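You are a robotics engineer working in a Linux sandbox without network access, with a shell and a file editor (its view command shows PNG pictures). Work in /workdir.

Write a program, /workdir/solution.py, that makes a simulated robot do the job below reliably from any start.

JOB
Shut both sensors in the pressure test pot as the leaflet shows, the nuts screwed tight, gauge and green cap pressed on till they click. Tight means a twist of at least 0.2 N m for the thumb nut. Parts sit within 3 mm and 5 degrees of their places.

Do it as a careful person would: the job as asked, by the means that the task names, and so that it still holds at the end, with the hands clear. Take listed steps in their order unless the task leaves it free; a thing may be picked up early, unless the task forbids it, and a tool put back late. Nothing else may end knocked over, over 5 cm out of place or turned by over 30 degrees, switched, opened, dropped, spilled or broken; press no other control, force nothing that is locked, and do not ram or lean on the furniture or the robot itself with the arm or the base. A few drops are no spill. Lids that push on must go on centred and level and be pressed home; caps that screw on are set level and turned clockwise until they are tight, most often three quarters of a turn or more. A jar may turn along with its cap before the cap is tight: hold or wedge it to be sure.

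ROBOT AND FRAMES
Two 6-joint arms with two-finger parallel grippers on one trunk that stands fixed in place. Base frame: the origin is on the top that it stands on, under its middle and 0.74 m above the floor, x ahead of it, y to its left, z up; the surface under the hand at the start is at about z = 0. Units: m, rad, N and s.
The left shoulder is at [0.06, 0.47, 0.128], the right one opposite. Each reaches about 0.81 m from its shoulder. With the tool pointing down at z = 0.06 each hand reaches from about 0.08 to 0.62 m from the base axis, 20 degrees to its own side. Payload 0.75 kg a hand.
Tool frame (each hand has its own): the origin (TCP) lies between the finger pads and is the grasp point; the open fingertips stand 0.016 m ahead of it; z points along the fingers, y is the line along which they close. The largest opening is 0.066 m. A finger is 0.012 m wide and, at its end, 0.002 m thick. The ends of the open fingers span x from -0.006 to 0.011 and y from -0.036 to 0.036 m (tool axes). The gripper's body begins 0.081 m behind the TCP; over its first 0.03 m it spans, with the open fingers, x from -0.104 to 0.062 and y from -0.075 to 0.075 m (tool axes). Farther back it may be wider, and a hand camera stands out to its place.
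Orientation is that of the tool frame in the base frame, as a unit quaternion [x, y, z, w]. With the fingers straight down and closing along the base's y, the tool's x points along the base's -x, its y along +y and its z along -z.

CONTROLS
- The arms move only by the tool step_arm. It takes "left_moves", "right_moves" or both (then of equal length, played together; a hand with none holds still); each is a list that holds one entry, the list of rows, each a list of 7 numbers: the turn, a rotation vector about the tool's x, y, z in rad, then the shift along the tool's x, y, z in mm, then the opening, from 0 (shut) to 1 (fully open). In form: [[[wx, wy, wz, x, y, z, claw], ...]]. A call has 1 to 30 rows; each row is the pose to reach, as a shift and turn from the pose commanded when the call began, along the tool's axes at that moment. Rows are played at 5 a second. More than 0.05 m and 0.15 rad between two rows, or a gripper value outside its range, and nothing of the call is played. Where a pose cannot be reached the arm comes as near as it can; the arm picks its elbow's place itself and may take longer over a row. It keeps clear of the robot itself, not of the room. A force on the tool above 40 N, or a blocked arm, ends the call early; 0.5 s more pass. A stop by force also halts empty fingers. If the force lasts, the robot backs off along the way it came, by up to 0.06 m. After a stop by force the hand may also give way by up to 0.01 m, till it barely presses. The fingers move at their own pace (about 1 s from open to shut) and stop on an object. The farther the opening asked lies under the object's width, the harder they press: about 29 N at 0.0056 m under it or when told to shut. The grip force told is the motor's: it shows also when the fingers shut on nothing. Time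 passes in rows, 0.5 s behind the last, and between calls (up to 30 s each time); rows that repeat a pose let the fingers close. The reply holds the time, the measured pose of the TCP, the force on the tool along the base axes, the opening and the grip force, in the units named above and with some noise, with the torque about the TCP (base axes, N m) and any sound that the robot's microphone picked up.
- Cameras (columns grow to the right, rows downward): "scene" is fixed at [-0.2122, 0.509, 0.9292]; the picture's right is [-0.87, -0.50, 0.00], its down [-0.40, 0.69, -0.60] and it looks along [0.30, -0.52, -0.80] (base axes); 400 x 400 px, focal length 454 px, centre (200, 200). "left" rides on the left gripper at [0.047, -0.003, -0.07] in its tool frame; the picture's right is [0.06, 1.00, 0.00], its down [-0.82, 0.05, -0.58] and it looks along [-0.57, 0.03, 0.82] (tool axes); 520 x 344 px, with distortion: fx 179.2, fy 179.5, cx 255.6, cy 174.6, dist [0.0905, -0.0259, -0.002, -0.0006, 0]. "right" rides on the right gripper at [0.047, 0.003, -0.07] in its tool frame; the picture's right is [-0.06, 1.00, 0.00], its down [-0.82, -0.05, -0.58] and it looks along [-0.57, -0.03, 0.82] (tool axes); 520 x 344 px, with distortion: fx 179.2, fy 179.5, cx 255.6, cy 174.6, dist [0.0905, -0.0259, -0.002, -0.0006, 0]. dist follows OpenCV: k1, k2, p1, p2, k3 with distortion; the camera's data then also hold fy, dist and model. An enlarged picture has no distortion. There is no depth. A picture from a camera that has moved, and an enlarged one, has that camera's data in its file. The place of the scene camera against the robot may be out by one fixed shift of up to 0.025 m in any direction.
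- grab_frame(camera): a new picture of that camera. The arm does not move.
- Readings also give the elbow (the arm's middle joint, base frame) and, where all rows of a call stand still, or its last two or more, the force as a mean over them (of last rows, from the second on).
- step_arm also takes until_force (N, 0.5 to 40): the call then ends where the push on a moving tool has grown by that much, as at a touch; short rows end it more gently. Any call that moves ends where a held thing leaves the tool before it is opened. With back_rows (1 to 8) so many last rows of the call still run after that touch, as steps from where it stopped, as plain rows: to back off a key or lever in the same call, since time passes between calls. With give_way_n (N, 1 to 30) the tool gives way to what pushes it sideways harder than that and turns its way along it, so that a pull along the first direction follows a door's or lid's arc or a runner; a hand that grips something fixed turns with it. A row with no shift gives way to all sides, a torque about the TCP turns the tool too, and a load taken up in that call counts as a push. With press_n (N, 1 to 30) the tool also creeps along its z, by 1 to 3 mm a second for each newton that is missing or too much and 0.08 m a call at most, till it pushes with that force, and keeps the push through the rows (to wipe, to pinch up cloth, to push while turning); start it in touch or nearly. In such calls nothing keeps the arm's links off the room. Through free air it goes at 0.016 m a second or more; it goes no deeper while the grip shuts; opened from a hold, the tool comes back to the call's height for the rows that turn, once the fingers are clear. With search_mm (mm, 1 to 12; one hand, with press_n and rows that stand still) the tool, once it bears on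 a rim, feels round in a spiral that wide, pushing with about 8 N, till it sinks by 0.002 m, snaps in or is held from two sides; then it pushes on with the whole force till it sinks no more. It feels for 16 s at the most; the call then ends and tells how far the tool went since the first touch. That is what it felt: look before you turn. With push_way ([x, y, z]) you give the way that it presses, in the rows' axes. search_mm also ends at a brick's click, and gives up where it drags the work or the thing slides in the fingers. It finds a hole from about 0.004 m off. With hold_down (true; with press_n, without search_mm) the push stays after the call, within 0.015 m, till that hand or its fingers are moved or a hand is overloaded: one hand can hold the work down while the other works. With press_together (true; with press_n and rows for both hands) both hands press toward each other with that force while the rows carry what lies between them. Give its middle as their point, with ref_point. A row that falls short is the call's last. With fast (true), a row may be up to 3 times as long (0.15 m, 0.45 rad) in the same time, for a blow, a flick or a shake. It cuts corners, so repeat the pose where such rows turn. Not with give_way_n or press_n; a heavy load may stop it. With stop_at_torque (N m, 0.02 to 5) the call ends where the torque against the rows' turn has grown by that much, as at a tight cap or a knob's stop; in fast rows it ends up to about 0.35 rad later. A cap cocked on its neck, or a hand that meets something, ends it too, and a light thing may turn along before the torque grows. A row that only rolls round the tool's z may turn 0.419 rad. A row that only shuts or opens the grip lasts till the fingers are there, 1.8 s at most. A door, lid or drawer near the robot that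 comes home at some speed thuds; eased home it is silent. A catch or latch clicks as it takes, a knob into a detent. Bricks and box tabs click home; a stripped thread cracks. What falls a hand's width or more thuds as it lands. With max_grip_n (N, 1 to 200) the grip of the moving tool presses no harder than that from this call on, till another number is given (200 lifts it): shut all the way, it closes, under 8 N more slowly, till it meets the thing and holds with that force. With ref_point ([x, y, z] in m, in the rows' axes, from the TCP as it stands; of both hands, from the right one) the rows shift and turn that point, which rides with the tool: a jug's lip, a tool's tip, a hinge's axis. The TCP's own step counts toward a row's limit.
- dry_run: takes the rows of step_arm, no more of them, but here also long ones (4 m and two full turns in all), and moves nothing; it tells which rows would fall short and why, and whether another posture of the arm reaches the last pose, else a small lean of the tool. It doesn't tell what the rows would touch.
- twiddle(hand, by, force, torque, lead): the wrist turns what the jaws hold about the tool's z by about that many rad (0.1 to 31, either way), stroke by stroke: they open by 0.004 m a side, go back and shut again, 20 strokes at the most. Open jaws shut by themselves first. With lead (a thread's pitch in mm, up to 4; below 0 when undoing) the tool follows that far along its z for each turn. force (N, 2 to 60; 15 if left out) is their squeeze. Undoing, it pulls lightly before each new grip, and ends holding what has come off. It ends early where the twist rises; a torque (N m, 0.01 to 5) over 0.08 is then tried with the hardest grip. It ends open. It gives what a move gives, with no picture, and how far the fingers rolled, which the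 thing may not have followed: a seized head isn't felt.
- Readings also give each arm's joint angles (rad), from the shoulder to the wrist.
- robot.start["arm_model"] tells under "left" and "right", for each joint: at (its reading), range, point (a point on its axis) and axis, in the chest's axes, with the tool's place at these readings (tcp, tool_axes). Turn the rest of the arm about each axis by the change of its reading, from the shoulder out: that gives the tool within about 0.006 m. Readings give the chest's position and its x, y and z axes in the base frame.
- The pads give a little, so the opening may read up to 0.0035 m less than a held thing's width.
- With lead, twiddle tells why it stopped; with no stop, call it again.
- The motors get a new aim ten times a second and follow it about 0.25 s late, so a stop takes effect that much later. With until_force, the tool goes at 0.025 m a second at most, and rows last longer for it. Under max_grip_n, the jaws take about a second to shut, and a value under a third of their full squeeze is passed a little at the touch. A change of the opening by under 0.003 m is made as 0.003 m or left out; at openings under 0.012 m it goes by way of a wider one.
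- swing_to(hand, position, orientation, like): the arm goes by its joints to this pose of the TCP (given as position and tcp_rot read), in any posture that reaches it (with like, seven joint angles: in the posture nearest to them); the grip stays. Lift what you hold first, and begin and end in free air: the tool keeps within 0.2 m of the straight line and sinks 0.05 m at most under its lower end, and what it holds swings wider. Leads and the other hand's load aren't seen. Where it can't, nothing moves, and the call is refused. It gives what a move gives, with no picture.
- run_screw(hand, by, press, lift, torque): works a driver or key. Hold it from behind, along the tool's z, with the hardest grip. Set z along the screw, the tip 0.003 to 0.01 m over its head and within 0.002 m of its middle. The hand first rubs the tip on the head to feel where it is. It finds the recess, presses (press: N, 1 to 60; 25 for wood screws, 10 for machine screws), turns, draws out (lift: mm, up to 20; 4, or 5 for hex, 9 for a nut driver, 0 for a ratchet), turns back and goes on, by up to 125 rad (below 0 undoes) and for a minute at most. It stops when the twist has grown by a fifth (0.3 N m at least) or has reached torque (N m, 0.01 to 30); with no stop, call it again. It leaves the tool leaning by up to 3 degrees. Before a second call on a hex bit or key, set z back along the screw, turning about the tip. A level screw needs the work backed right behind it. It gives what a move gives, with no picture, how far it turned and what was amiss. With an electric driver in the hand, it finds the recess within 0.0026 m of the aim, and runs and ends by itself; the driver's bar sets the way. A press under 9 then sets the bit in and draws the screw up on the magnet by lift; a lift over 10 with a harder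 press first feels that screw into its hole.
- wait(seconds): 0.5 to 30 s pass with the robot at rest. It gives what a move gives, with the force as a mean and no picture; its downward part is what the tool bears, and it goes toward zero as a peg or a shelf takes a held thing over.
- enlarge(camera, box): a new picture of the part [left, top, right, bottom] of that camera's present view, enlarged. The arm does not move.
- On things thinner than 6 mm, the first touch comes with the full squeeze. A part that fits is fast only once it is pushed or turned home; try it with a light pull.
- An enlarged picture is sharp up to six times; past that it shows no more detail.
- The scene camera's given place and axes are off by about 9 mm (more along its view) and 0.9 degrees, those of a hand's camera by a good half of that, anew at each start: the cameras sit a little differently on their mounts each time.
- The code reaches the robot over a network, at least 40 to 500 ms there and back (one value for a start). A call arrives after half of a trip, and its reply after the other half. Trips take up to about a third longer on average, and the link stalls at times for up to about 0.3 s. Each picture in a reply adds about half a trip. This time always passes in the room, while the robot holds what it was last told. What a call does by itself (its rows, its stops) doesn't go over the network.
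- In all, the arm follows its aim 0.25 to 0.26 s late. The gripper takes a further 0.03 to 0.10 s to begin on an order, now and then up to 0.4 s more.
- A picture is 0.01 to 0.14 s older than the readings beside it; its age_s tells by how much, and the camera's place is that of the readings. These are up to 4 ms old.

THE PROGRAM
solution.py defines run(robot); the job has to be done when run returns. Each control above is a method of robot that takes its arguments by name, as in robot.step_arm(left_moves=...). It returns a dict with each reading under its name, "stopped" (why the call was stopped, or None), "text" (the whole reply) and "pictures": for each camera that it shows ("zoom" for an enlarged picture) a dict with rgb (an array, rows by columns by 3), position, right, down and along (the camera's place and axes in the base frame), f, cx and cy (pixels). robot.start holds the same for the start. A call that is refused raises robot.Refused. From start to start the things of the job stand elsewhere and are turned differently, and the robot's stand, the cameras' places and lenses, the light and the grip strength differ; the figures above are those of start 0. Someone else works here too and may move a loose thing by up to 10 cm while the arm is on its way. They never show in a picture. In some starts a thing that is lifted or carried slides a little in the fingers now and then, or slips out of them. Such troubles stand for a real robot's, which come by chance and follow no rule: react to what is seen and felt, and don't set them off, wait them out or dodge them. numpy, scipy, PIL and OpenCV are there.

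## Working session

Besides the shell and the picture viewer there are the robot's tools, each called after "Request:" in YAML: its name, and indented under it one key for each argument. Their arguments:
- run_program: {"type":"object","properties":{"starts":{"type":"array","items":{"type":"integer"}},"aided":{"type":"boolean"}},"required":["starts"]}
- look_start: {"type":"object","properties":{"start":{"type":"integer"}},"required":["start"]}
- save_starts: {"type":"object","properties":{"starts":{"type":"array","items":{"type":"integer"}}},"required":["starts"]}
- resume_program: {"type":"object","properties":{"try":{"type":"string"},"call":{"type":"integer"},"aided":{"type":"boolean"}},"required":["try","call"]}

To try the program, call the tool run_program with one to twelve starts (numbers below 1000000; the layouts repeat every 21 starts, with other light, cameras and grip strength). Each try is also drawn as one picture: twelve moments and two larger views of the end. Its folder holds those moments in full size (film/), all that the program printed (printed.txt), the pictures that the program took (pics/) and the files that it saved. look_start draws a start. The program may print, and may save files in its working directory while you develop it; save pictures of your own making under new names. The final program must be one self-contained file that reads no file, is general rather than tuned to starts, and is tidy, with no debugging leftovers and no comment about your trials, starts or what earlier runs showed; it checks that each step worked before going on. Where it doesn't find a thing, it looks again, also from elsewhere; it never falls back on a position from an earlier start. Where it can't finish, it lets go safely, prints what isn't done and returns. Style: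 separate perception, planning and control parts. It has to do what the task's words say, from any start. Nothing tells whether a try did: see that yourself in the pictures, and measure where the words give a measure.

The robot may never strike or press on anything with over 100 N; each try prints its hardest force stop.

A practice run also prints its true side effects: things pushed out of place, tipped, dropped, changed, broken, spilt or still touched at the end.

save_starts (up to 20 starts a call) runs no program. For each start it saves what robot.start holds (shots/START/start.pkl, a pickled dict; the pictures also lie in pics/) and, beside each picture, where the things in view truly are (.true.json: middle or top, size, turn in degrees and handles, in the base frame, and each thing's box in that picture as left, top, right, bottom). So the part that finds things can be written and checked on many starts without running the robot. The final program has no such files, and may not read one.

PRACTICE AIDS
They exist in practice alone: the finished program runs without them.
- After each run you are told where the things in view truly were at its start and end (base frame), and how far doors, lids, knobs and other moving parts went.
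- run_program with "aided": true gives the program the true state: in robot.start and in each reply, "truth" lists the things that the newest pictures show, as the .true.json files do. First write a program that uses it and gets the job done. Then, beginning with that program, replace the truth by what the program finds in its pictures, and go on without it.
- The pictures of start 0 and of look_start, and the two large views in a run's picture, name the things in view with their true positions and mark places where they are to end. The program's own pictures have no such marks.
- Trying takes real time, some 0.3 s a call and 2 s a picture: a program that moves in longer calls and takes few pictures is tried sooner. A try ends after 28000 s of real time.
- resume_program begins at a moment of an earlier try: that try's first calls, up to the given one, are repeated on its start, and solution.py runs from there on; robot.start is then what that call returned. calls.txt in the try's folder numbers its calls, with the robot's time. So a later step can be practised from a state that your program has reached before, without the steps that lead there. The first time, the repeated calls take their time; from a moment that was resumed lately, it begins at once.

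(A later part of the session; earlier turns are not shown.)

```bash
cd /workdir && cat src/d_finder.py; cat dev_head.py dev_tail.py mk.sh m.sh
```

```text
# ======================================================================
# Perception: finding parts on the table by their colour and footprint.
# ======================================================================

# Each colour's range against the table: lightness, red against green, blue against green.
COLOURS = {
    'table': ((-0.5, -0.035, -0.05), (0.4, 0.04, 0.04)),
    'grey': ((-0.65, -0.09, 0.055), (1, 0.02, 0.25)),
    'white': ((0.02, -0.09, 0.055), (1, 0.02, 0.25)),
    'black': ((-3, -0.12, -0.1), (-0.62, 0.13, 0.28)),
    'red': ((-2, 0.5, -0.25), (0.5, 2, 0.3)),
    'blue': ((-2, -2, 0.35), (0.6, -0.25, 2)),
    'green': ((-2, -2, -2), (0.4, -0.25, -0.1)),
    'yellow': ((-2, -0.05, -2), (0.8, 0.4, -0.3)),
    'glass': ((-0.8, -0.33, 0.0), (0.3, -0.055, 0.17)),
    'wood': ((-1.1, 0.08, -0.3), (0.3, 0.27, 0.0)),
}


class Footprint:
    """How a part looks from above: a patch of colour at a height, with none of it beyond `margin`.

    `size` is a ring's two radii, or a rectangle's two sides if it has `yaws`. Its
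    `marks` are spots of a skin that tell how it is turned. It is sought up to `slant` from straight down."""

    CELL = 2.5

    def __init__(self, colour, height, size, margin, yaws=0, marks=None, slant=50):
        self.colour, self.height, self.marks, self.slant = colour, height, marks, slant
        self.yaws = np.arange(max(yaws, 1)) * np.pi / max(yaws, 1)
        extent = int(((np.hypot(*size) / 2 if yaws else size[1]) + margin + 12) / self.CELL)
        x, y = np.meshgrid(*[np.arange(-extent, extent + 1) * self.CELL] * 2)
        self.stencils = []
        for yaw in self.yaws:
            if yaws:
                beyond = np.maximum(np.abs(x * np.cos(yaw) + y * np.sin(yaw)) - size[0] / 2,
                                    np.abs(y * np.cos(yaw) - x * np.sin(yaw)) - size[1] / 2)
            else:
                beyond = np.maximum(np.hypot(x, y) - size[1], size[0] - np.hypot(x, y))
            masks = beyond <= 0, (beyond > margin) & (beyond < margin + 9)
            self.stencils.append([(mask / mask.sum()).astype(np.float32) for mask in masks])


FOOTPRINTS = {
    'base': Footprint('grey', 14, (-1, 72), 5, marks=('brass', [INLET + 20 * UP])),
    'lid': Footprint('blue', 13, (16, 71), 5, marks=('hole', [rod + 13.2 * UP for rod in RODS])),
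    'barrel': Footprint('glass', 45, (38, 54), 26),
    'upper seal': Footprint('red', 6, (45.5, 54), 4),
    'lower seal': Footprint('black', 12, (45.5, 52.5), 4),
    'cradle': Footprint('yellow', 14, (74, 42), 6, yaws=18),
    'gauge': Footprint('white', 48, (-1, 21), 3, slant=42),
    'sensor': Footprint('black', 27, (62, 12), 6, yaws=18, slant=35),
    'nut': Footprint('yellow', 10, (4, 12), 6, slant=42),
    'cap': Footprint('green', 9, (-1, 6), 6, slant=42),
}
FEET = {'lower seal': 9.0, 'gauge': 5.0, 'sensor': 4.0}
STOCK = ['base', 'lid', 'upper seal', 'lower seal', 'cradle', 'barrel', 'gauge', 'sensor 1', 'sensor 2',
         'nut 1', 'nut 2', 'nut 3', 'cap']


class Overlook:
    """What a whole picture shows of the table."""

    RANGE = 420.0
    COARSE = 4

    def __init__(self, belief, view):
        self.view, self.camera = view, belief.where(view.frame)
        self.height = self.camera[2, 3]
        tone = view.tone[::self.COARSE, ::self.COARSE]
        rows, columns = np.indices(tone.shape[:2])
        rays = view.rays(np.c_[columns.ravel(), rows.ravel()] * float(self.COARSE))
        depth = cast(belief.blockers(), self.camera, rays)[0]
        rays = rays @ self.camera[:3, :3].T
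        ground = self.camera[:3, 3] - rays * self.height / np.minimum(rays[:, 2:], -1e-3)
        near = np.isinf(depth) & (np.abs(ground[:, :2] - (180, 0)) < (200, 420)).all(axis=1)
        self.table = np.median(tone.reshape(-1, 3)[near if near.sum() > 200 else np.isinf(depth)], axis=0)
        tops = np.where(np.isinf(depth), 0, self.height + rays[:, 2] * np.minimum(depth, 1e4))
        tops = cv2.dilate(tops.reshape(rows.shape).astype(np.float32), np.ones((3, 3)))
        self.tops = cv2.resize(tops, tuple(view.size), interpolation=cv2.INTER_NEAREST)

    def mask(self, colour):
        low, high = COLOURS[colour]
        return np.all((self.view.tone > self.table + low) & (self.view.tone < self.table + high), axis=2)

    def read(self, image, points):
        """The image at these points, and whether nothing known hides them."""
        local = apply(inverse(self.camera), points)
        pixels = self.view.pixels(local)
        shown = (local[..., 2] > 20) & self.view.holds(pixels, 1) & (sample(self.tops, pixels) <= points[..., 2] + 1)
        return sample(image.astype(np.float32), pixels) * shown, shown.astype(np.float32)

    def is_steep(self, points, slant):
        """Whether these points are seen within `slant` degrees of straight down."""
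        return np.linalg.norm(points[..., :2] - self.camera[:2, 3], axis=-1) < np.tan(slant * DEG) * self.height

    def candidates(self, footprint, foot):
        """The poses at which the picture best matches a footprint, with their scores."""
        steps = np.arange(-self.RANGE, self.RANGE, footprint.CELL)
        x, y = np.meshgrid(steps, steps)
        points = np.dstack([x + self.camera[0, 3], y + self.camera[1, 3], np.full_like(x, footprint.height)])
        coloured, shown = self.read(self.mask(footprint.colour), points)
        ground = self.read(self.mask('table') | (self.mask('wood') & bool(foot)), points)[0]
        scores = []
        for patch, border in footprint.stencils:
            inside, seen, outside, bare, rim = (
                cv2.filter2D(image, -1, stencil, borderType=cv2.BORDER_CONSTANT) for image, stencil in
                ((coloured, patch), (shown, patch), (coloured, border), (ground, border), (shown, border)))
            scores.append((inside / np.maximum(seen, 0.7) - outside / np.maximum(rim, 0.3))
                          * (rim > 0.4) * (bare > 0.45 * rim))
        best = np.max(scores, axis=0) * self.is_steep(points, footprint.slant)
        peaks = np.argwhere((best > 0.35) & (best == cv2.dilate(best, np.ones((9, 9)))))
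        found = [(best[i, j], pose((*points[i, j, :2], foot))
                  @ turn(z=footprint.yaws[np.argmax([score[i, j] for score in scores])])) for i, j in peaks]
        return sorted(found, key=lambda candidate: -candidate[0])[:5]

    def turned_to_marks(self, T, skin, spots):
        """The pose turned so that the spots fall where the picture shows that skin best, or None."""
        poses = [T @ turn(z=angle) for angle in np.radians(np.arange(0, 360, 1.5))]
        strength = (self.view.tone - self.table) @ SKIN_WEIGHTS[SKIN_NUMBER[skin], :3]
        pixels = self.view.pixels(np.array([apply(inverse(self.camera) @ turned, spots) for turned in poses]))
        shown = self.view.holds(pixels) & (sample(self.tops, pixels) <= 1)
        values = sample(cv2.GaussianBlur(strength, (0, 0), 0.8), pixels)
        if shown.mean() < 0.4:
            return None
        scores = ((values - np.median(values[shown])) * shown).sum(axis=1) / len(spots)
        return poses[np.argmax(scores)] if scores.max() > 0.2 else None

    def leaflet_votes(self, poses):
        """How well the leaflet's white face, with table around it, fits each of these poses."""
        face = [(x, -97 + 131 * up, 265 * up) for x in np.linspace(-195, 195, 7) for up in (0.05, 0.3, 0.6, 0.9)]
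        around = [(x, -115, 0) for x in np.linspace(-195, 195, 7)]
        around += [(x, -97 + 131 * up, 265 * up) for x in (-228, 228) for up in (0.05, 0.2, 0.4, 0.6)]
        points = np.einsum('nij,kj->nki', poses[:, :3, :3], face + around) + poses[:, None, :3, 3]
        white, table, free = self.mask('grey'), self.mask('table'), self.tops < 1
        images = (1.5 * white - 1.5 * table - 0.5) * free, (1.2 * table - 0.8 * white) * free
        return np.concatenate([self.read(images[0], some[:, :len(face)])[0].sum(axis=1)
                               + self.read(images[1], some[:, len(face):])[0].sum(axis=1)
                               for some in np.array_split(points, len(points) // 20000 + 1)])


class Finder:
    """Enters parts into the belief when they are first seen, and drops those that other views deny."""

    def __init__(self, belief, eyes):
        self.belief, self.eyes = belief, eyes
        self.votes = {}
        self.first_doubts = belief.cov.copy()

    def missing(self, names=STOCK):
        return [name for name in names if name not in self.belief.parts or self.votes[name] < 2]

    def distrust(self, name):
        """From now on the part counts as missing until it is seen again."""
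        self.votes[name] = min(self.votes.get(name, 0), 1)
        self.eyes.denied.discard(name)

    def take_stock(self, view, names=STOCK):
        """Checks the parts that are known against a whole picture, and seeks those that are not."""
        belief, overlook = self.belief, Overlook(self.belief, view)
        for name in [name for name in STOCK if name in belief.parts]:
            fit = Fit(belief, view, name)
            if self.eyes.good(fit):
                fit.accept()
                self.votes[name] += 1
            elif fit.count >= 20 and fit.share < 0.3 and overlook.is_steep(belief.where(name)[:3, 3], 45) and name in names:
                self.votes[name] -= 1
                if self.votes[name] <= 0:
                    del belief.parts[name]
        overlook = Overlook(belief, view)
        for name in names:
            if name not in belief.parts and (kind_of(name) != 'sensor' or 'holder' in belief.parts):
                if self.seek(overlook, name):
                    self.votes[name] = 1
                    overlook = Overlook(belief, view)
        if 'gauge' in belief.parts and 'holder' not in belief.parts:
            self.seek_holder(overlook)

    def review(self, views):
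        """Goes through the pictures again from the present estimate: large first corrections leave errors."""
        belief = self.belief
        belief.cov = np.pad(self.first_doubts, (0, len(belief.cov) - len(self.first_doubts)))
        for name in belief.parts:
            T, foot = belief.where(name), FEET.get(kind_of(name), 0.0)
            upright = pose((*T[:2, 3], foot if T[2, 3] > foot - 6 else 0.0)) @ turn(z=bearing(T[:3, 0]))
            belief.put(name, upright, spread((0.2, 0.2, 3), (10, 10, 0.4)))
        for view in self.recalled(views):
            for name in sorted(belief.parts, key=lambda name: -self.votes[name]):
                self.eyes.confirm(view, name, near=True)

    def recalled(self, views):
        """These pictures, each with the arms believed to stand as they did then."""
        belief = self.belief
        joints, openings = dict(belief.joints), belief.openings
        for view in views + [None]:
            for hand in HANDS:
                belief.move_joints(hand, (view.joints if view else joints)[hand])
            belief.openings = dict(view.openings) if view else openings
            if view:
                yield view

    def seek(self, overlook, name):
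        belief, footprint = self.belief, FOOTPRINTS[kind_of(name)]
        for _, T in overlook.candidates(footprint, FEET.get(kind_of(name), 0.0)):
            if self.try_at(overlook, name, T, footprint) and self.has_room(name):
                return self.eyes.confirm(overlook.view, name) or not belief.parts.pop(name)
            belief.parts.pop(name, None)
        return False

    def has_room(self, name):
        """Whether the part is apart from the robot and from the other parts."""
        belief, T = self.belief, self.belief.where(name)
        others = [other for other in belief.parts if other not in (name, 'holder', 'leaflet')]
        bodies = MAST + [belief.limbs(hand, belief.joints[hand])[0] for hand in HANDS]
        bodies += [(belief.where(other), belief.parts[other]) for other in others]
        return all(gap_between(T, belief.parts[name], *body, 1.0) > -2 for body in bodies)

    def try_at(self, overlook, name, T, footprint):
        """Enters the part at about T if its outline is there."""
        belief, view = self.belief, overlook.view
        doubt = spread((0.2, 0.2, 5), (30, 30, 4 if T[2, 3] else 0.4))
        for slack in (5.0, 2.0):
            belief.put(name, T, doubt)
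            cov = belief.cov.copy()
            belief.tie(view.frame, name, slack)
            fit = Fit(belief, view, name)
            T = T @ step_pose(fit.step * (0, 0, 1, 1, 1, 0))
            belief.cov = cov
            if footprint.marks and slack > 2:
                T = overlook.turned_to_marks(T, *footprint.marks)
            if T is None or fit.count < 12:
                return False
        if not self.eyes.good(fit) or (footprint.marks and fit.marked < 0.4):
            return False
        belief.put(name, T, doubt)
        belief.tie(view.frame, name, 2.0)
        return True

    def seek_holder(self, overlook):
        """Enters the wooden holder and the sensors, which stand in it beside the gauge."""
        belief = self.belief
        backs = [(x - 46, y, 29) for x in (-57, -47, -15, -5) for y in (-17, 17)]
        T = overlook.turned_to_marks(belief.where('gauge'), 'black', backs)
        if T is None or not overlook.is_steep(T[:3, 3], 42):
            return
        places = {'holder': shift(-46, 0, -5), 'sensor 1': shift(-77, 17, -1), 'sensor 2': shift(-77, -17, -1)}
        for name, place in places.items():
            belief.put(name, inverse(belief.where('gauge')) @ T @ place, spread((0.2, 0.2, 3), (1.5, 3, 1)), 'gauge')
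            belief.attach(name, None)
        found = all(self.eyes.confirm(overlook.view, name) for name in ('sensor 1', 'sensor 2'))
        for name in places:
            self.votes[name] = 1
            if not found:
                del belief.parts[name]

    def place_leaflet(self, views):
        """Enters the leaflet where these pictures agree that it is; the last one shows it best."""
        grid = itertools.product(np.arange(-330, 640, 25), np.arange(-300, 301, 25), np.radians(np.arange(-40, 41, 10)))
        steps = np.array([(x, y, yaw + np.copysign(np.pi / 2, 150 - x)) for x, y, yaw in grid if abs(x - 150) > 220])
        overlooks = [Overlook(self.belief, view) for view in self.recalled(views)]
        for _ in range(2):
            poses = np.array([shift(x, y) @ turn(z=yaw) for x, y, yaw in steps])
            votes = sum(overlook.leaflet_votes(poses) for overlook in overlooks)
            steps = steps[np.argmax(votes)] + list(itertools.product(
                np.arange(-24, 25, 6), np.arange(-40, 41, 10), np.radians(np.arange(-10, 11, 2))))
        if votes.max() > 15:
            self.belief.put('leaflet', poses[np.argmax(votes)], spread((0.3, 0.3, 3), (25, 8, 1)))
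            self.eyes.confirm(views[-1], 'leaflet')


# ---------------------------------------------------------------- dev harness (not part of the final program)
import pickle, time, os, traceback
np.set_printoptions(precision=2,suppress=True,linewidth=170)
DM=np.array([1/DEG]*3+[1]*3)
TN={'test pot base':'base','lower seal':'lower seal','upper seal':'upper seal','sensor cradle':'cradle','clear barrel':'barrel','pot lid':'lid','thumb nut':'nut','pressure gauge':'gauge','inlet cap':'cap','finished sensor':'sensor','sensor holder':'holder','leaflet':'leaflet'}
def truth_pose(t):
    c=np.array(t['centre'])*1000
    T=shift(c[0],c[1],t['foot_top_z'][0]*1000)@turn(z=t['yaw']*DEG)
    return T@shift(y=15) if TN[t['name']]=='base' else T
class Logged:
    def __init__(s,robot,n=0):
        s._r=robot; s.t=0; s.start=robot.start; s.n=n; s.log=[]; s.truth=list(robot.start.get('truth') or []); s.last=s.truth; s.Refused=robot.Refused
    def __getattr__(s,k):
        f=getattr(s._r,k)
        def call(**kw):
            s.n+=1
            r=f(**kw); s.t=r.get('t',s.t)
            if r.get('truth'): s.truth+=r['truth']; s.last=r['truth']
            q=dict(r); q['pictures']={c:{a:b for a,b in p.items() if a!='rgb'} for c,p in (r.get('pictures') or {}).items()}
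            s.log.append((s.n,k,kw,q))
            if r.get('stopped') and 'torque grew' not in r['stopped']: print('STOPPED',r['stopped'][:110])
            if r.get('heard'): say('HEARD',r['heard'])
            return r
        return call
def patch(cls,name):
    def deco(fn):
        orig=getattr(cls,name)
        setattr(cls,name,lambda self,*a,**k: fn(orig,self,*a,**k))
    return deco

# ---------------------------------------------------------------- dev reporting
ROBOT=None; LOG=None; _print=print
def say(*a):
    _print('[%d|%.0fs]'%(ROBOT.n,ROBOT.t),*a,file=LOG,flush=True)
def print(*a):
    say(*a); _print('[%d]'%ROBOT.n,*a)
def truth_for(B,name):
    c=[t for t in ROBOT.last if TN.get(t['name'])==kind_of(name)]
    if not c: return {}
    mid=apply(B.where(name),SHAPES[kind_of(name)].middle)
    t=min(c,key=lambda t:length(np.array(t['centre'])*1000-mid))
    return {k:v for k,v in t.items() if k in('centre','tilt','yaw','foot_top_z')}
FITS=[]
@patch(Eyes,'good')
def _(orig,self,fit):
    ok=orig(self,fit); FITS.append((fit,ok)); return ok
def show_fits(tag,names):
    last={f.name:(f,ok) for f,ok in FITS}
    say(tag,' '.join('%s%s:%d/%.2f/%.0f'%('' if ok else '!',n,f.count,f.share,f.surprise) for n,(f,ok) in last.items() if n in names or (f.count>=20 and not ok and f.share<0.3)))
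    if FITS:
        im=np.clip(FITS[0][0].view.colour,0,255).astype(np.uint8)
        for n,(f,ok) in last.items():
            if hasattr(f,'outline'):
                for p,a in zip(f.outline.pixels,f.agreeing): cv2.circle(im,tuple(np.round(p*16).astype(int)),14,((0,255,0) if ok else (255,255,0)) if a else (255,0,255),-1,cv2.LINE_AA,4)
        cv2.imwrite('fit_%03d.jpg'%ROBOT.n,im[...,::-1])
@patch(Eyes,'look')
def _(orig,self,camera,*names):
    FITS.clear(); seen=orig(self,camera,*names); show_fits('  look '+camera,names); return seen
@patch(Finder,'take_stock')
def _(orig,self,view,*a):
    FITS.clear(); orig(self,view,*a); show_fits('  stock '+view.camera,()); say('  votes',{n:v for n,v in self.votes.items() if n in self.belief.parts})
@patch(Arm,'settle')
def _(orig,self,T,within,*a,**k):
    n=ROBOT.n; r=orig(self,T,within,*a,**k); o,an=self.miss(T,FINGERTIP)
    if not r: say('  settle',within,r,'tries',ROBOT.n-n,o,'%.2f deg'%(an/DEG))
    return r
@patch(Arm,'approach')
def _(orig,self,T,beyond=0.0,free=True):
    r=orig(self,T,beyond,free)
    if beyond:
        for n in self.belief.carried_by(self.hand): say('  peck',n,JOB.offset(n),'F',self.reply[self.hand+'_contact_force'])
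    return r
@patch(Arm,'push')
def _(orig,self,T,force,point):
    r=orig(self,T,force,point); o,an=self.miss(T,point)
    say('  push',force,[JOB.offset(n) for n in self.belief.carried_by(self.hand)],'miss',o,'%.2f deg'%(an/DEG),'F',self.reply[self.hand+'_contact_force'],self.heard); return r
@patch(Job,'pick')
def _(orig,self,arm,name,grasp):
    T=self.belief.where(name)@grasp
    say('pick',name,arm.hand,'at',T[:3,3],'lean %.0f'%((np.pi-tilt_of(T))/DEG),'q',self.belief.joints_for(arm.hand,T))
    orig(self,arm,name,grasp)
    say('held: width %.1f'%arm.width,'vs plan',step_of(grasp@self.belief.mean[name])*DM)
@patch(Job,'inspect')
def _(orig,self,arm,name):
    B=self.belief; before=B.between('base',name)
    try: orig(self,arm,name)
    finally: say('inspect',name,self.offset(name),'tilt %.2f'%(tilt_of(B.between('base',name))/DEG),'change',step_of(inverse(before)@B.between('base',name))*DM)
@patch(Job,'release')
def _(orig,self,arm,name,*a):
    say('release',name,self.offset(name),'F',arm.reply[arm.hand+'_contact_force']); return orig(self,arm,name,*a)
@patch(Job,'stroke')
def _(orig,self,arm,name,low,angle,*a,**k):
    k0=len(ROBOT.log); B=self.belief; b0=B.where('base')
    try: return orig(self,arm,name,low,angle,*a,**k)
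    finally:
        rs=[r for n,kind,kw,r in ROBOT.log[k0:] if 'stop_at_torque' in kw]
        if rs: r=rs[-1]; say('stroke',name,arm.hand,'low %.1f by %.2f turned %.2f'%(low,angle,arm.chain.handed*r[arm.hand+'_joint angles'][6]-low),'w %.1f'%(r[arm.hand+'_gripper_width']*1e3),'Tz',r[arm.hand+'_ft_torque'][2],'stop' if r['stopped'] else '','gap %.2f'%self.gap_under(name),'pot',(step_of(inverse(b0)@B.where('base'))*DM)[2:5],'lid tilt %.1f'%(tilt_of(B.between('base','lid'))/DEG))
@patch(Job,'attempt')
def _(orig,self,step,name):
    B=self.belief; checkpoint(self,'%02d'%len(self.steps)); say('=====',self.steps[0][0])
    try: orig(self,step,name)
    finally:
        finish(self,False)
        if name in B.parts: say('DONE?',name,self.offset(name),'tilt %.1f'%(tilt_of(B.between('base',name))/DEG),'yaw %.1f'%(bearing(B.between('base',name)[:3,0])/DEG),'truth',truth_for(B,name))
@patch(Job,'survey')
def _(orig,self):
    if self.finder is None:
        orig(self); report(self)
def report(job):
    B=job.belief; out=[]
    for n in B.parts:
        c=[truth_pose(t) for t in ROBOT.truth[::-1] if TN.get(t['name'])==kind_of(n)]
        if c: out.append('%s %s'%(n,np.round((B.where(n)-min(c,key=lambda T:length(T[:3,3]-B.where(n)[:3,3])))[:3,3],0)))
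    say('errors',' '.join(out))
    for h in HANDS: say('  ',h,B.mean[h+' joints']/DEG,'cam',step_of(inverse(B.mounts[h])@B.mean[h+' camera'])*DM,'fr',job.arms[h].friction.state.T[0]*1e3,job.arms[h].friction.state.T[1])
def checkpoint(job,tag):
    B=job.belief
    st=dict(n=ROBOT.n,belief={k:v for k,v in B.__dict__.items() if k not in('chains','parts','cache')},parts=list(B.parts),start={k:v for k,v in FIRST.items()},
            arms={h:dict(command=a.command,opening=a.opening,fs=a.friction.state,fc=a.friction.cov) for h,a in job.arms.items()},
            extra={k:v for k,v in job.__dict__.items() if k not in('belief','eyes','arms','robot','finder','steps')},left=len(job.steps),votes=job.finder.votes)
    pickle.dump(st,open('cp_%s.pkl'%tag.replace(' ','_'),'wb')); say('CHECKPOINT',tag)
def begin(robot,resume=None):
    global ROBOT,FIRST,LOG,JOB
    LOG=open('log.txt','w'); ROBOT=Logged(robot); FIRST=robot.start
    if not resume:
        JOB=Job(ROBOT); return JOB
    st=pickle.load(open(resume,'rb')); FIRST=ROBOT.start=st['start']; ROBOT.n=st['n']
    JOB=job=Job(ROBOT); B=job.belief; B.__dict__.update(st['belief']); B.parts={n:SHAPES[kind_of(n)] for n in st['parts']}; job.__dict__.update(st['extra'])
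    job.finder=Finder(B,job.eyes); job.finder.votes=st.get('votes') or {n:3 for n in B.parts}; job.steps=job.steps[-st.get('left',0):]
    for h,a in job.arms.items():
        d=st['arms'][h]; a.command,a.opening,a.friction.state,a.friction.cov=d['command'],d['opening'],d['fs'],d['fc']
    return job
@patch(Job,'recover')
def _(orig,self,name):
    say('recover',name,'believed',self.belief.where(name)[:3,3],self.belief.parents[name],'truth',[(t['centre'],t['tilt']) for t in ROBOT.last if TN.get(t['name'])==kind_of(name)]); orig(self,name)
def finish(job,rep=True):
    if rep: report(job)
    pickle.dump(ROBOT.log,open('log.pkl','wb'))
def full(job):
    try:
        try: job.do()
        except (Trouble,ROBOT.Refused) as t: print('Giving up:',t); say(*[l.strip() for l in traceback.format_exc().split('\n') if 'File' in l][-5:])
        job.retire()
        print('Not done: %d steps from %s'%(len(job.steps),job.steps[0][0]) if job.steps else 'The pot is shut.')
    except Exception: print(traceback.format_exc()[-400:]); say(traceback.format_exc())
    finish(job)
#!/bin/bash
# mk.sh experiment.py : builds solution.py = src + dev harness + experiment
cd /workdir; cat src/*.py dev_head.py dev_tail.py $1 > solution.py; python3 -c "import solution"
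#!/bin/bash
# m.sh run cols n1 n2 ... : montage of fit pictures (f) or raw (prefix r)
python3 - "$@" <<'PY'
import sys,cv2,glob,numpy as np
sys.path.insert(0,'/workdir')
if any(a[0]=='r' for a in sys.argv[3:]):
    from lab import replay
    R={n:r.get('file') for n,k,kw,r in replay(sys.argv[1])}
run=glob.glob('/workdir/runs/%s*'%sys.argv[1])[0]; cols=int(sys.argv[2]); ims=[]
for a in sys.argv[3:]:
    f=R[int(a[1:])] if a[0]=='r' else '%s/fit_%03d.jpg'%(run,int(a))
    im=cv2.imread(f); im=np.zeros((347,520,3),np.uint8) if im is None else im; im=cv2.resize(im,(520,347)) if im.shape[:2]!=(347,520) else im
    im=(255*(im/255.)**0.75).astype(np.uint8); cv2.putText(im,a,(3,14),0,0.5,(0,255,255),1); ims.append(im)
while len(ims)%cols: ims.append(ims[0]*0)
cv2.imwrite('/workdir/v/a.png',np.vstack([np.hstack(ims[i:i+cols]) for i in range(0,len(ims),cols)]))
PY
```

```bash
cd /workdir && for s in 3 4; do echo == $s; grep -v '\]   look\|votes\|stock\|CHECKP' runs/039_start$s/log.txt | cut -c1-220 | tail -45; done
```

```text
== 3
[23|51s] errors base [-1. -1.  0.] upper seal [-1. -0. -1.] lower seal [-2. -2. -0.] cradle [-3. -1.  0.] barrel [-2. -0.  0.] lid [ 0. -2. -0.] nut 1 [ 2. -3.  0.] nut 3 [ 1. -4. -0.] gauge [-0. -4. -0.] nut 2 [ 1. -4. 
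[23|51s]    left [ 0.74  0.36 -0.28 -3.06  0.76  1.65 -0.    0.08  0.15 -0.32 -0.82 -0.  ] cam [ 0.17  0.34 -0.28 -0.05  3.98  4.35] fr [-1.97 -3.27  1.43  5.   -0.45 -0.79] [1.02 1.02 1.04 0.97 0.92 1.09]
[23|51s]    right [ 2.6   0.63 -0.39 -6.46 -0.58  2.19  0.    0.12 -0.12 -0.27 -0.34  0.  ] cam [ 0.52 -0.23 -0.34 -0.75  0.4   1.97] fr [-2.01 -3.95 -1.38  0.32 -0.75  0.12] [0.94 1.01 0.82 1.07 0.92 1.03]
[23|51s] ===== put in the lower seal
[24|60s] pick lower seal left at [ 10.71 122.09  25.67] lean 10 q [ 1.76  0.12  2.16 -0.12  0.73  0.82]
[38|82s] held: width 5.3 vs plan [ 0.17 -0.04 -0.21 -1.58  2.1  -0.09]
[41|88s] inspect lower seal [  1.77   0.55 128.49] tilt 0.29 change [-0.31  0.2   0.02  0.82 -1.89  1.09]
[46|97s] inspect lower seal [ 1.14 -0.06 19.69] tilt 4.88 change [-0.26  0.27  0.01  0.24 -1.4   0.2 ]
[49|103s] release lower seal [ 0.6  -0.04  9.09] F [-0.7, 4.3, -1.8]
[53|107s] DONE? lower seal [-0.19 -0.14 -2.02] tilt 1.6 yaw 75.0 truth {'centre': [0.2, -0.008, 0.017], 'yaw': -106.0, 'tilt': 0, 'foot_top_z': [0.014, 0.02]}
[53|107s] ===== put in the cradle
[54|110s] pick cradle left at [ 21.71 321.72  24.57] lean 15 q [ 1.84 -0.22  2.59  0.03  1.01 -0.09]
[65|129s] held: width 3.5 vs plan [-0.44 15.93 -0.76 -2.23 -0.13 -0.69]
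[68|136s] release cradle [-339.08 -141.64  -25.21] F [-0.3, 3.1, -1.4]
[70|139s] Trouble: the cradle has to be gripped anew
[70|139s] recover cradle believed [ 41.04 322.18   0.26] None truth [([0.045, 0.321, 0.01], 0)]
[78|152s] pick cradle left at [ 20.83 320.16  24.16] lean 15 q [ 1.84 -0.2   2.57  0.03  1.01 -0.08]
[89|168s] held: width 3.5 vs plan [ 0.25 -0.11  0.22  1.6   0.15  0.06]
[92|174s] release cradle [-336.97 -142.46  -25.92] F [-0.5, -1.8, -0.7]
[94|177s] Trouble: the cradle has to be gripped anew
[94|177s] recover cradle believed [ 40.77 320.71  -0.02] None truth [([0.044, 0.32, 0.01], 0)]
[102|190s] pick cradle left at [ 20.1  318.84  24.16] lean 15 q [ 1.84 -0.19  2.57  0.03  1.01 -0.08]
[113|205s] held: width 3.5 vs plan [ 0.14 -0.26  0.14  1.2   0.1   0.3 ]
[116|211s] release cradle [-336.02 -142.83  -25.7 ] F [0.2, 0.9, -0.6]
[118|215s] Trouble: the cradle has to be gripped anew
[118|215s] recover cradle believed [ 40.05 319.33  -0.05] None truth [([0.044, 0.319, 0.01], 0)]
[126|228s] pick cradle left at [ 19.88 318.07  24.15] lean 15 q [ 1.84 -0.19  2.56  0.03  1.01 -0.08]
[137|244s] held: width 3.5 vs plan [ 0.26 -0.33  0.15  1.9   0.12 -0.4 ]
[140|250s] release cradle [-334.63 -143.01  -25.67] F [2.0, 1.4, -0.4]
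[142|253s] Trouble: the cradle has to be gripped anew
[142|253s] DONE? cradle [-334.56 -143.45  -26.26] tilt 0.2 yaw 157.7 truth {'centre': [0.043, 0.318, 0.01], 'yaw': -110.0, 'tilt': 0, 'foot_top_z': [0.0, 0.02]}
[142|253s] Giving up: the cradle has to be gripped anew
[142|253s] File "solution.py", line 2031, in <lambda> File "solution.py", line 2104, in _ File "solution.py", line 1645, in attempt File "solution.py", line 1784, in place File "solution.py", line 1805, in carry_over
[146|266s] Not done: 20 steps from put in the cradle
[146|266s] errors base [-1.  0.  0.] upper seal [-2.  1. -0.] lower seal [-1. -1. -1.] barrel [-3.  1.  0.] lid [ 0. -1. -0.] nut 1 [ 2. -2.  0.] nut 3 [ 2. -2. -0.] gauge [-0. -3. -0.] nut 2 [ 1. -2. -0.] cap [ 1. -3.  
[146|266s]    left [ 0.63  0.02  0.29 -3.    0.76  1.67 -0.    0.07 -0.24 -0.58 -1.09 -0.  ] cam [ 0.2   0.33 -0.29 -0.07  3.95  4.43] fr [ 0.01 -0.98 -0.77  0.81  0.3  -0.96] [1.38 0.95 1.19 0.7  1.14 1.09]
[146|266s]    right [ 2.7   0.88 -0.9  -6.43 -0.61  2.19 -0.    0.11  0.35 -0.32 -0.91  0.  ] cam [ 0.5  -0.25 -0.34 -0.73  0.31  2.09] fr [-2.81  0.92 -2.5   2.18 -1.96 -1.14] [1.   0.84 0.91 1.02 0.89 1.04]
== 4
[21|48s] errors base [ 2. -2. -0.] upper seal [ 3. -3. -1.] lower seal [ 1. -2. -0.] cradle [ 3. -0.  0.] barrel [ 4. -2.  1.] lid [ 1. -2.  0.] gauge [ 1. -2.  0.] nut 1 [ 1. -2.  0.] nut 2 [ 0. -2. -0.] nut 3 [ 0. -2. 
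[21|48s]    left [-0.07  0.02 -0.27  0.53 -0.63  0.82  0.    0.38  0.03 -0.01 -0.53 -0.  ] cam [ 0.09  0.33 -0.2   4.07 -0.82  3.71] fr [-1.58  0.12 -0.72  3.96 -0.85 -2.21] [1.13 1.03 0.94 0.94 0.93 1.19]
[21|48s]    right [-0.62 -0.17  0.38  0.86  0.38  2.36  0.    0.13 -0.13  0.19  0.    0.  ] cam [ 0.38 -0.42  0.17  1.05  3.39  5.04] fr [ 0.22 -0.61 -0.05  2.72 -2.34 -2.09] [0.98 1.01 0.88 0.99 1.07 0.97]
[21|48s] ===== put in the lower seal
[22|57s] pick lower seal left at [ 58.14 218.94  25.81] lean 10 q [ 1.45 -0.05  2.39  0.2   0.89 -2.1 ]
[37|85s] held: width 6.4 vs plan [ 0.   -0.05 -2.8   0.85 -0.2   0.04]
[40|91s] inspect lower seal [ -0.51   0.17 129.19] tilt 0.18 change [-0.34  0.09 -0.01 -0.68 -0.09  1.82]
[47|105s] inspect lower seal [-0.3  -0.63 18.23] tilt 4.43 change [-0.08  0.17 -0.06 -0.74 -0.65 -0.25]
[54|120s] release lower seal [-0.95  0.92  6.42] F [-3.8, 6.9, -3.2]
[58|125s] DONE? lower seal [-0.42  0.23 -0.84] tilt 0.5 yaw 90.0 truth {'centre': [0.259, 0.001, 0.017], 'yaw': -70.0, 'tilt': 0, 'foot_top_z': [0.014, 0.02]}
[58|125s] ===== put in the cradle
[59|128s] pick cradle left at [ 81.56 335.67  24.22] lean 15 q [ 1.44 -0.26  2.63 -0.03  1.04 -0.07]
[71|150s] held: width 3.5 vs plan [-0.12 24.81 -0.41 -5.35 -0.07 -0.77]
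[74|158s] release cradle [-360.08 -123.79  -22.24] F [1.7, 0.9, 5.9]
[76|162s] Trouble: the cradle has to be gripped anew
[76|162s] recover cradle believed [ 99.55 343.87   0.02] None truth [([0.098, 0.343, 0.01], 0)]
[84|176s] pick cradle left at [ 81.54 334.28  24.17] lean 15 q [ 1.44 -0.25  2.63 -0.03  1.04 -0.07]
[97|197s] held: width 3.5 vs plan [-0.29 24.21 -0.42 -5.26 -0.05 -0.42]
[100|205s] release cradle [-357.92 -124.66  -22.6 ] F [-1.0, -4.5, 4.2]
[102|209s] Trouble: the cradle has to be gripped anew
[102|209s] recover cradle believed [ 99.73 342.47   0.04] None truth [([0.097, 0.341, 0.01], 0)]
[110|223s] pick cradle left at [ 81.08 331.56  24.17] lean 15 q [ 1.44 -0.25  2.62 -0.03  1.04 -0.06]
[125|249s] held: width 3.5 vs plan [-0.37 22.87 -0.1  -4.54 -0.11 -1.12]
[128|257s] release cradle [-356.31 -124.21  -22.52] F [1.2, -0.3, 3.9]
[130|260s] Trouble: the cradle has to be gripped anew
[130|260s] recover cradle believed [ 99.05 340.18   0.06] None truth [([0.098, 0.339, 0.01], 0)]
[138|275s] pick cradle left at [ 81.46 329.55  24.21] lean 15 q [ 1.44 -0.24  2.61 -0.03  1.04 -0.05]
[150|294s] held: width 3.5 vs plan [-0.18 25.28 -0.02 -4.6  -0.03 -0.25]
[153|302s] release cradle [-352.95 -124.76  -23.96] F [0.8, -3.8, 2.0]
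[155|305s] Trouble: the cradle has to be gripped anew
[155|305s] DONE? cradle [-354.55 -123.84  -24.53] tilt 0.3 yaw 178.9 truth {'centre': [0.099, 0.336, 0.01], 'yaw': -83.0, 'tilt': 0, 'foot_top_z': [0.0, 0.02]}
[155|305s] Giving up: the cradle has to be gripped anew
[155|305s] File "solution.py", line 2031, in <lambda> File "solution.py", line 2104, in _ File "solution.py", line 1645, in attempt File "solution.py", line 1784, in place File "solution.py", line 1805, in carry_over
[159|319s] Not done: 20 steps from put in the cradle
[159|319s] errors base [ 1. -2. -0.] upper seal [ 2. -2. -1.] lower seal [ 1. -2. -1.] barrel [ 3. -1.  0.] lid [ 0. -3.  0.] gauge [ 0. -2.  0.] nut 1 [ 0. -2.  0.] nut 2 [-0. -3. -0.] nut 3 [-0. -2.  0.] holder [ 0. -2
[159|319s]    left [-0.1  -0.2   0.62  0.63 -0.8   0.83  0.    0.27 -0.72 -0.06 -0.21 -0.  ] cam [ 0.15  0.37 -0.17  4.   -0.77  3.61] fr [-3.07  3.65  5.15  1.99 -0.99 -1.36] [1.32 1.22 1.14 0.56 1.52 1.41]
[159|319s]    right [-0.56 -0.31  0.53  0.88  0.37  2.4   0.    0.14 -0.16  0.23 -0.13 -0.  ] cam [ 0.38 -0.4   0.18  1.02  3.41  4.98] fr [ 1.52 -0.99 -2.38 -2.36  1.46  3.  ] [0.96 1.02 0.93 0.53 1.13 0.53]
```

```bash
cd /workdir && for s in 1 5 7; do echo == $s; grep -v '\]   look\|votes\|stock\|CHECKP\|errors\|\]    left\|\]    right' runs/039_start$s/log.txt | cut -c1-200 | tail -32; done
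```

```text
== 1
[21|47s] ===== put in the lower seal
[22|54s] pick lower seal left at [ 15.69 176.66  25.69] lean 10 q [ 1.79 -0.03  2.36 -0.16  0.72  0.9 ]
[35|74s] held: width 5.2 vs plan [ 0.02  0.08 -2.4  -1.47  2.25  0.46]
[38|80s] inspect lower seal [ -0.22   0.47 129.87] tilt 0.12 change [-0.38 -0.17 -0.   -0.23  0.66  2.92]
[41|90s] release lower seal [-216.83 -184.15   -4.11] F [0.1, 3.6, -0.4]
[43|93s] Trouble: the lower seal has to be gripped anew
[43|93s] recover lower seal believed [ 57.17 202.37   8.89] None truth [([0.053, 0.202, 0.012], 0)]
[51|108s] pick lower seal left at [ 14.71 177.66  25.23] lean 10 q [ 1.79 -0.03  2.36 -0.16  0.72  0.9 ]
[63|125s] held: width 5.4 vs plan [ 0.14 -0.31  6.52  1.39 -2.71  0.16]
[66|130s] inspect lower seal [ -0.45  -0.41 127.86] tilt 0.05 change [-0.1  -0.12 -0.   -0.58  0.63  0.42]
[72|141s] inspect lower seal [-0.73  0.09 20.6 ] tilt 4.72 change [-0.11  0.09  0.03 -0.09  0.79  0.09]
[76|149s] release lower seal [0.01 0.31 6.91] F [1.0, 1.5, -0.5]
[80|152s] DONE? lower seal [-0.13 -0.26 -0.31] tilt 1.0 yaw 75.0 truth {'centre': [0.259, 0.007, 0.017], 'yaw': -85.0, 'tilt': 0, 'foot_top_z': [0.014, 0.02]}
[80|152s] ===== put in the cradle
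[80|152s] Trouble: no hand can bring the cradle to its place
[80|152s] recover cradle believed [ 79.53 340.07   0.2 ] None truth [([0.075, 0.338, 0.01], 0)]
[88|171s] Trouble: no hand can bring the cradle to its place
[88|171s] recover cradle believed [ 79.59 339.87   0.11] None truth [([0.075, 0.338, 0.01], 0)]
[94|188s] Trouble: no hand can bring the cradle to its place
[94|188s] recover cradle believed [ 79.63 340.13   0.1 ] None truth [([0.075, 0.338, 0.01], 0)]
[100|203s] Trouble: no hand can bring the cradle to its place
[100|203s] DONE? cradle [-350.88 -145.9   -25.91] tilt 0.0 yaw 162.3 truth {'centre': [0.075, 0.338, 0.01], 'yaw': -101.0, 'tilt': 0, 'foot_top_z': [0.0, 0.02]}
[100|203s] Giving up: no hand can bring the cradle to its place
[100|203s] File "solution.py", line 2031, in <lambda> File "solution.py", line 2104, in _ File "solution.py", line 1645, in attempt File "solution.py", line 1782, in place File "solution.py", line 172
[104|217s] Not done: 20 steps from put in the cradle
== 5
[23|56s] ===== put in the lower seal
[24|65s] pick lower seal left at [ 68.43 172.67  25.84] lean 10 q [ 1.43  0.09  2.18  0.21  0.96 -2.31]
[36|87s] held: width 6.4 vs plan [-0.16  0.41  0.03  0.67 -0.59 -0.24]
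[39|93s] inspect lower seal [ -3.77   3.74 133.16] tilt 0.66 change [ 0.08 -0.52  0.23  2.82  2.87  3.95]
[42|104s] release lower seal [ -81.69 -231.08   -1.97] F [1.8, -1.5, 9.3]
[44|108s] Trouble: the lower seal has to be gripped anew
[44|108s] recover lower seal believed [ 41.27 128.94   8.95] None truth [([0.045, 0.126, 0.012], 0)]
[53|129s] pick lower seal left at [ 65.23 169.46  25.31] lean 10 q [ 1.44  0.1   2.18  0.21  0.95 -2.3 ]
[65|151s] held: width 6.4 vs plan [-0.38  0.48 -0.08  0.65 -0.56  0.53]
[68|157s] inspect lower seal [ -3.78   0.4  130.8 ] tilt 0.38 change [ 0.18 -0.33  0.1   1.64  2.59  3.3 ]
[71|169s] release lower seal [ -79.44 -230.59   -3.79] F [2.0, -0.4, 9.1]
[73|173s] Trouble: the lower seal has to be gripped anew
[73|173s] recover lower seal believed [ 40.74 126.77   9.11] None truth [([0.043, 0.12, 0.012], 0)]
[82|194s] pick lower seal left at [ 62.61 163.37  25.45] lean 10 q [ 1.45  0.11  2.15  0.21  0.96 -2.29]
[96|221s] held: width 6.4 vs plan [-0.18  0.3   0.19  1.05 -0.69  0.51]
[99|227s] inspect lower seal [ -0.85  -0.55 129.72] tilt 0.20 change [ 0.15 -0.15 -0.03  0.5   0.85  1.95]
[105|239s] inspect lower seal [-1.76  1.15 17.88] tilt 4.53 change [ 0.01 -0.06  0.08  1.43  1.78 -0.82]
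[108|246s] release lower seal [ 0.37 -0.2   7.45] F [3.1, -6.3, 0.1]
[112|250s] Trouble: the lower seal is not in its place
[112|250s] recover lower seal believed [244.88  -5.79  18.27] base truth [([0.249, -0.006, 0.023], 6)]
[116|253s] Trouble: no hand can bring the lower seal to its place
[116|253s] DONE? lower seal [ 0.39 -0.82  4.66] tilt 5.9 yaw 104.8 truth {'centre': [0.249, -0.006, 0.023], 'yaw': -70.0, 'tilt': 6, 'foot_top_z': [0.013, 0.032]}
[116|253s] Giving up: no hand can bring the lower seal to its place
[116|253s] File "solution.py", line 2031, in <lambda> File "solution.py", line 2104, in _ File "solution.py", line 1645, in attempt File "solution.py", line 1782, in place File "solution.py", line 172
[121|274s] Not done: 21 steps from put in the lower seal
== 7
[21|50s] ===== put in the lower seal
[22|60s] pick lower seal left at [ 13.28 180.9   25.74] lean 10 q [ 1.58  0.02  2.29  0.33  0.83 -1.69]
[33|80s] held: width 6.0 vs plan [-0.12 -0.21 -3.36  3.27  0.22 -0.41]
[36|86s] inspect lower seal [ -2.69   0.66 128.51] tilt 0.70 change [ 0.44  0.21  0.24 -0.3   2.2  -0.23]
[45|106s] inspect lower seal [-1.23  1.77 19.07] tilt 4.81 change [ 0.29  0.15  0.07  1.08  1.29 -0.17]
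[48|113s] release lower seal [2.11 0.32 8.98] F [2.7, -4.9, 1.5]
[52|116s] DONE? lower seal [ 0.48 -0.1  -1.25] tilt 1.1 yaw 75.0 truth {'centre': [0.223, 0.051, 0.017], 'yaw': -82.0, 'tilt': 0, 'foot_top_z': [0.014, 0.02]}
[52|116s] ===== put in the cradle
[53|120s] pick cradle left at [121.46 294.83  24.02] lean 15 q [ 1.27 -0.12  2.49  0.02  1.01 -0.2 ]
[65|144s] held: width 3.5 vs plan [-0.94 -0.42 -0.02 -0.52 -0.25  1.11]
[68|151s] release cradle [-261.58  -76.1   -24.85] F [-0.4, 2.6, 0.3]
[70|154s] Trouble: the cradle has to be gripped anew
[70|154s] recover cradle believed [102.47 301.63  -0.03] None truth [([0.105, 0.297, 0.01], 0)]
[78|168s] pick cradle left at [121.44 295.2   24.28] lean 15 q [ 1.27 -0.12  2.48  0.02  1.02 -0.2 ]
[89|187s] held: width 3.5 vs plan [-1.05 -0.36  0.   -0.73 -0.3   0.87]
[92|194s] release cradle [-263.04  -75.78  -24.54] F [-1.7, 2.3, -0.6]
[94|197s] Trouble: the cradle has to be gripped anew
[94|197s] recover cradle believed [102.3  301.81   0.26] None truth [([0.106, 0.298, 0.01], 0)]
[102|212s] pick cradle left at [121.85 296.49  24.23] lean 15 q [ 1.27 -0.12  2.48  0.02  1.02 -0.2 ]
[113|229s] held: width 3.5 vs plan [-1.18 -0.57  0.03 -0.96 -0.35  0.69]
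[116|236s] release cradle [-263.46  -75.78  -24.36] F [-0.9, 3.9, -1.7]
[118|240s] Trouble: the cradle has to be gripped anew
[118|240s] recover cradle believed [102.77 303.05   0.18] None truth [([0.105, 0.298, 0.01], 0)]
[126|254s] pick cradle left at [121.31 296.9   24.18] lean 15 q [ 1.27 -0.12  2.49  0.02  1.02 -0.19]
[137|273s] held: width 3.5 vs plan [-1.2  -0.76 -0.1   0.74 -0.36 -0.47]
[140|280s] release cradle [-264.28  -75.65  -24.34] F [-1.0, 3.1, -0.1]
[142|283s] Trouble: the cradle has to be gripped anew
[142|283s] DONE? cradle [-264.05  -75.59  -25.27] tilt 0.3 yaw 172.2 truth {'centre': [0.105, 0.299, 0.01], 'yaw': -88.0, 'tilt': 0, 'foot_top_z': [0.0, 0.02]}
[142|283s] Giving up: the cradle has to be gripped anew
[142|283s] File "solution.py", line 2031, in <lambda> File "solution.py", line 2104, in _ File "solution.py", line 1645, in attempt File "solution.py", line 1784, in place File "solution.py", line 180
[146|296s] Not done: 20 steps from put in the cradle
```

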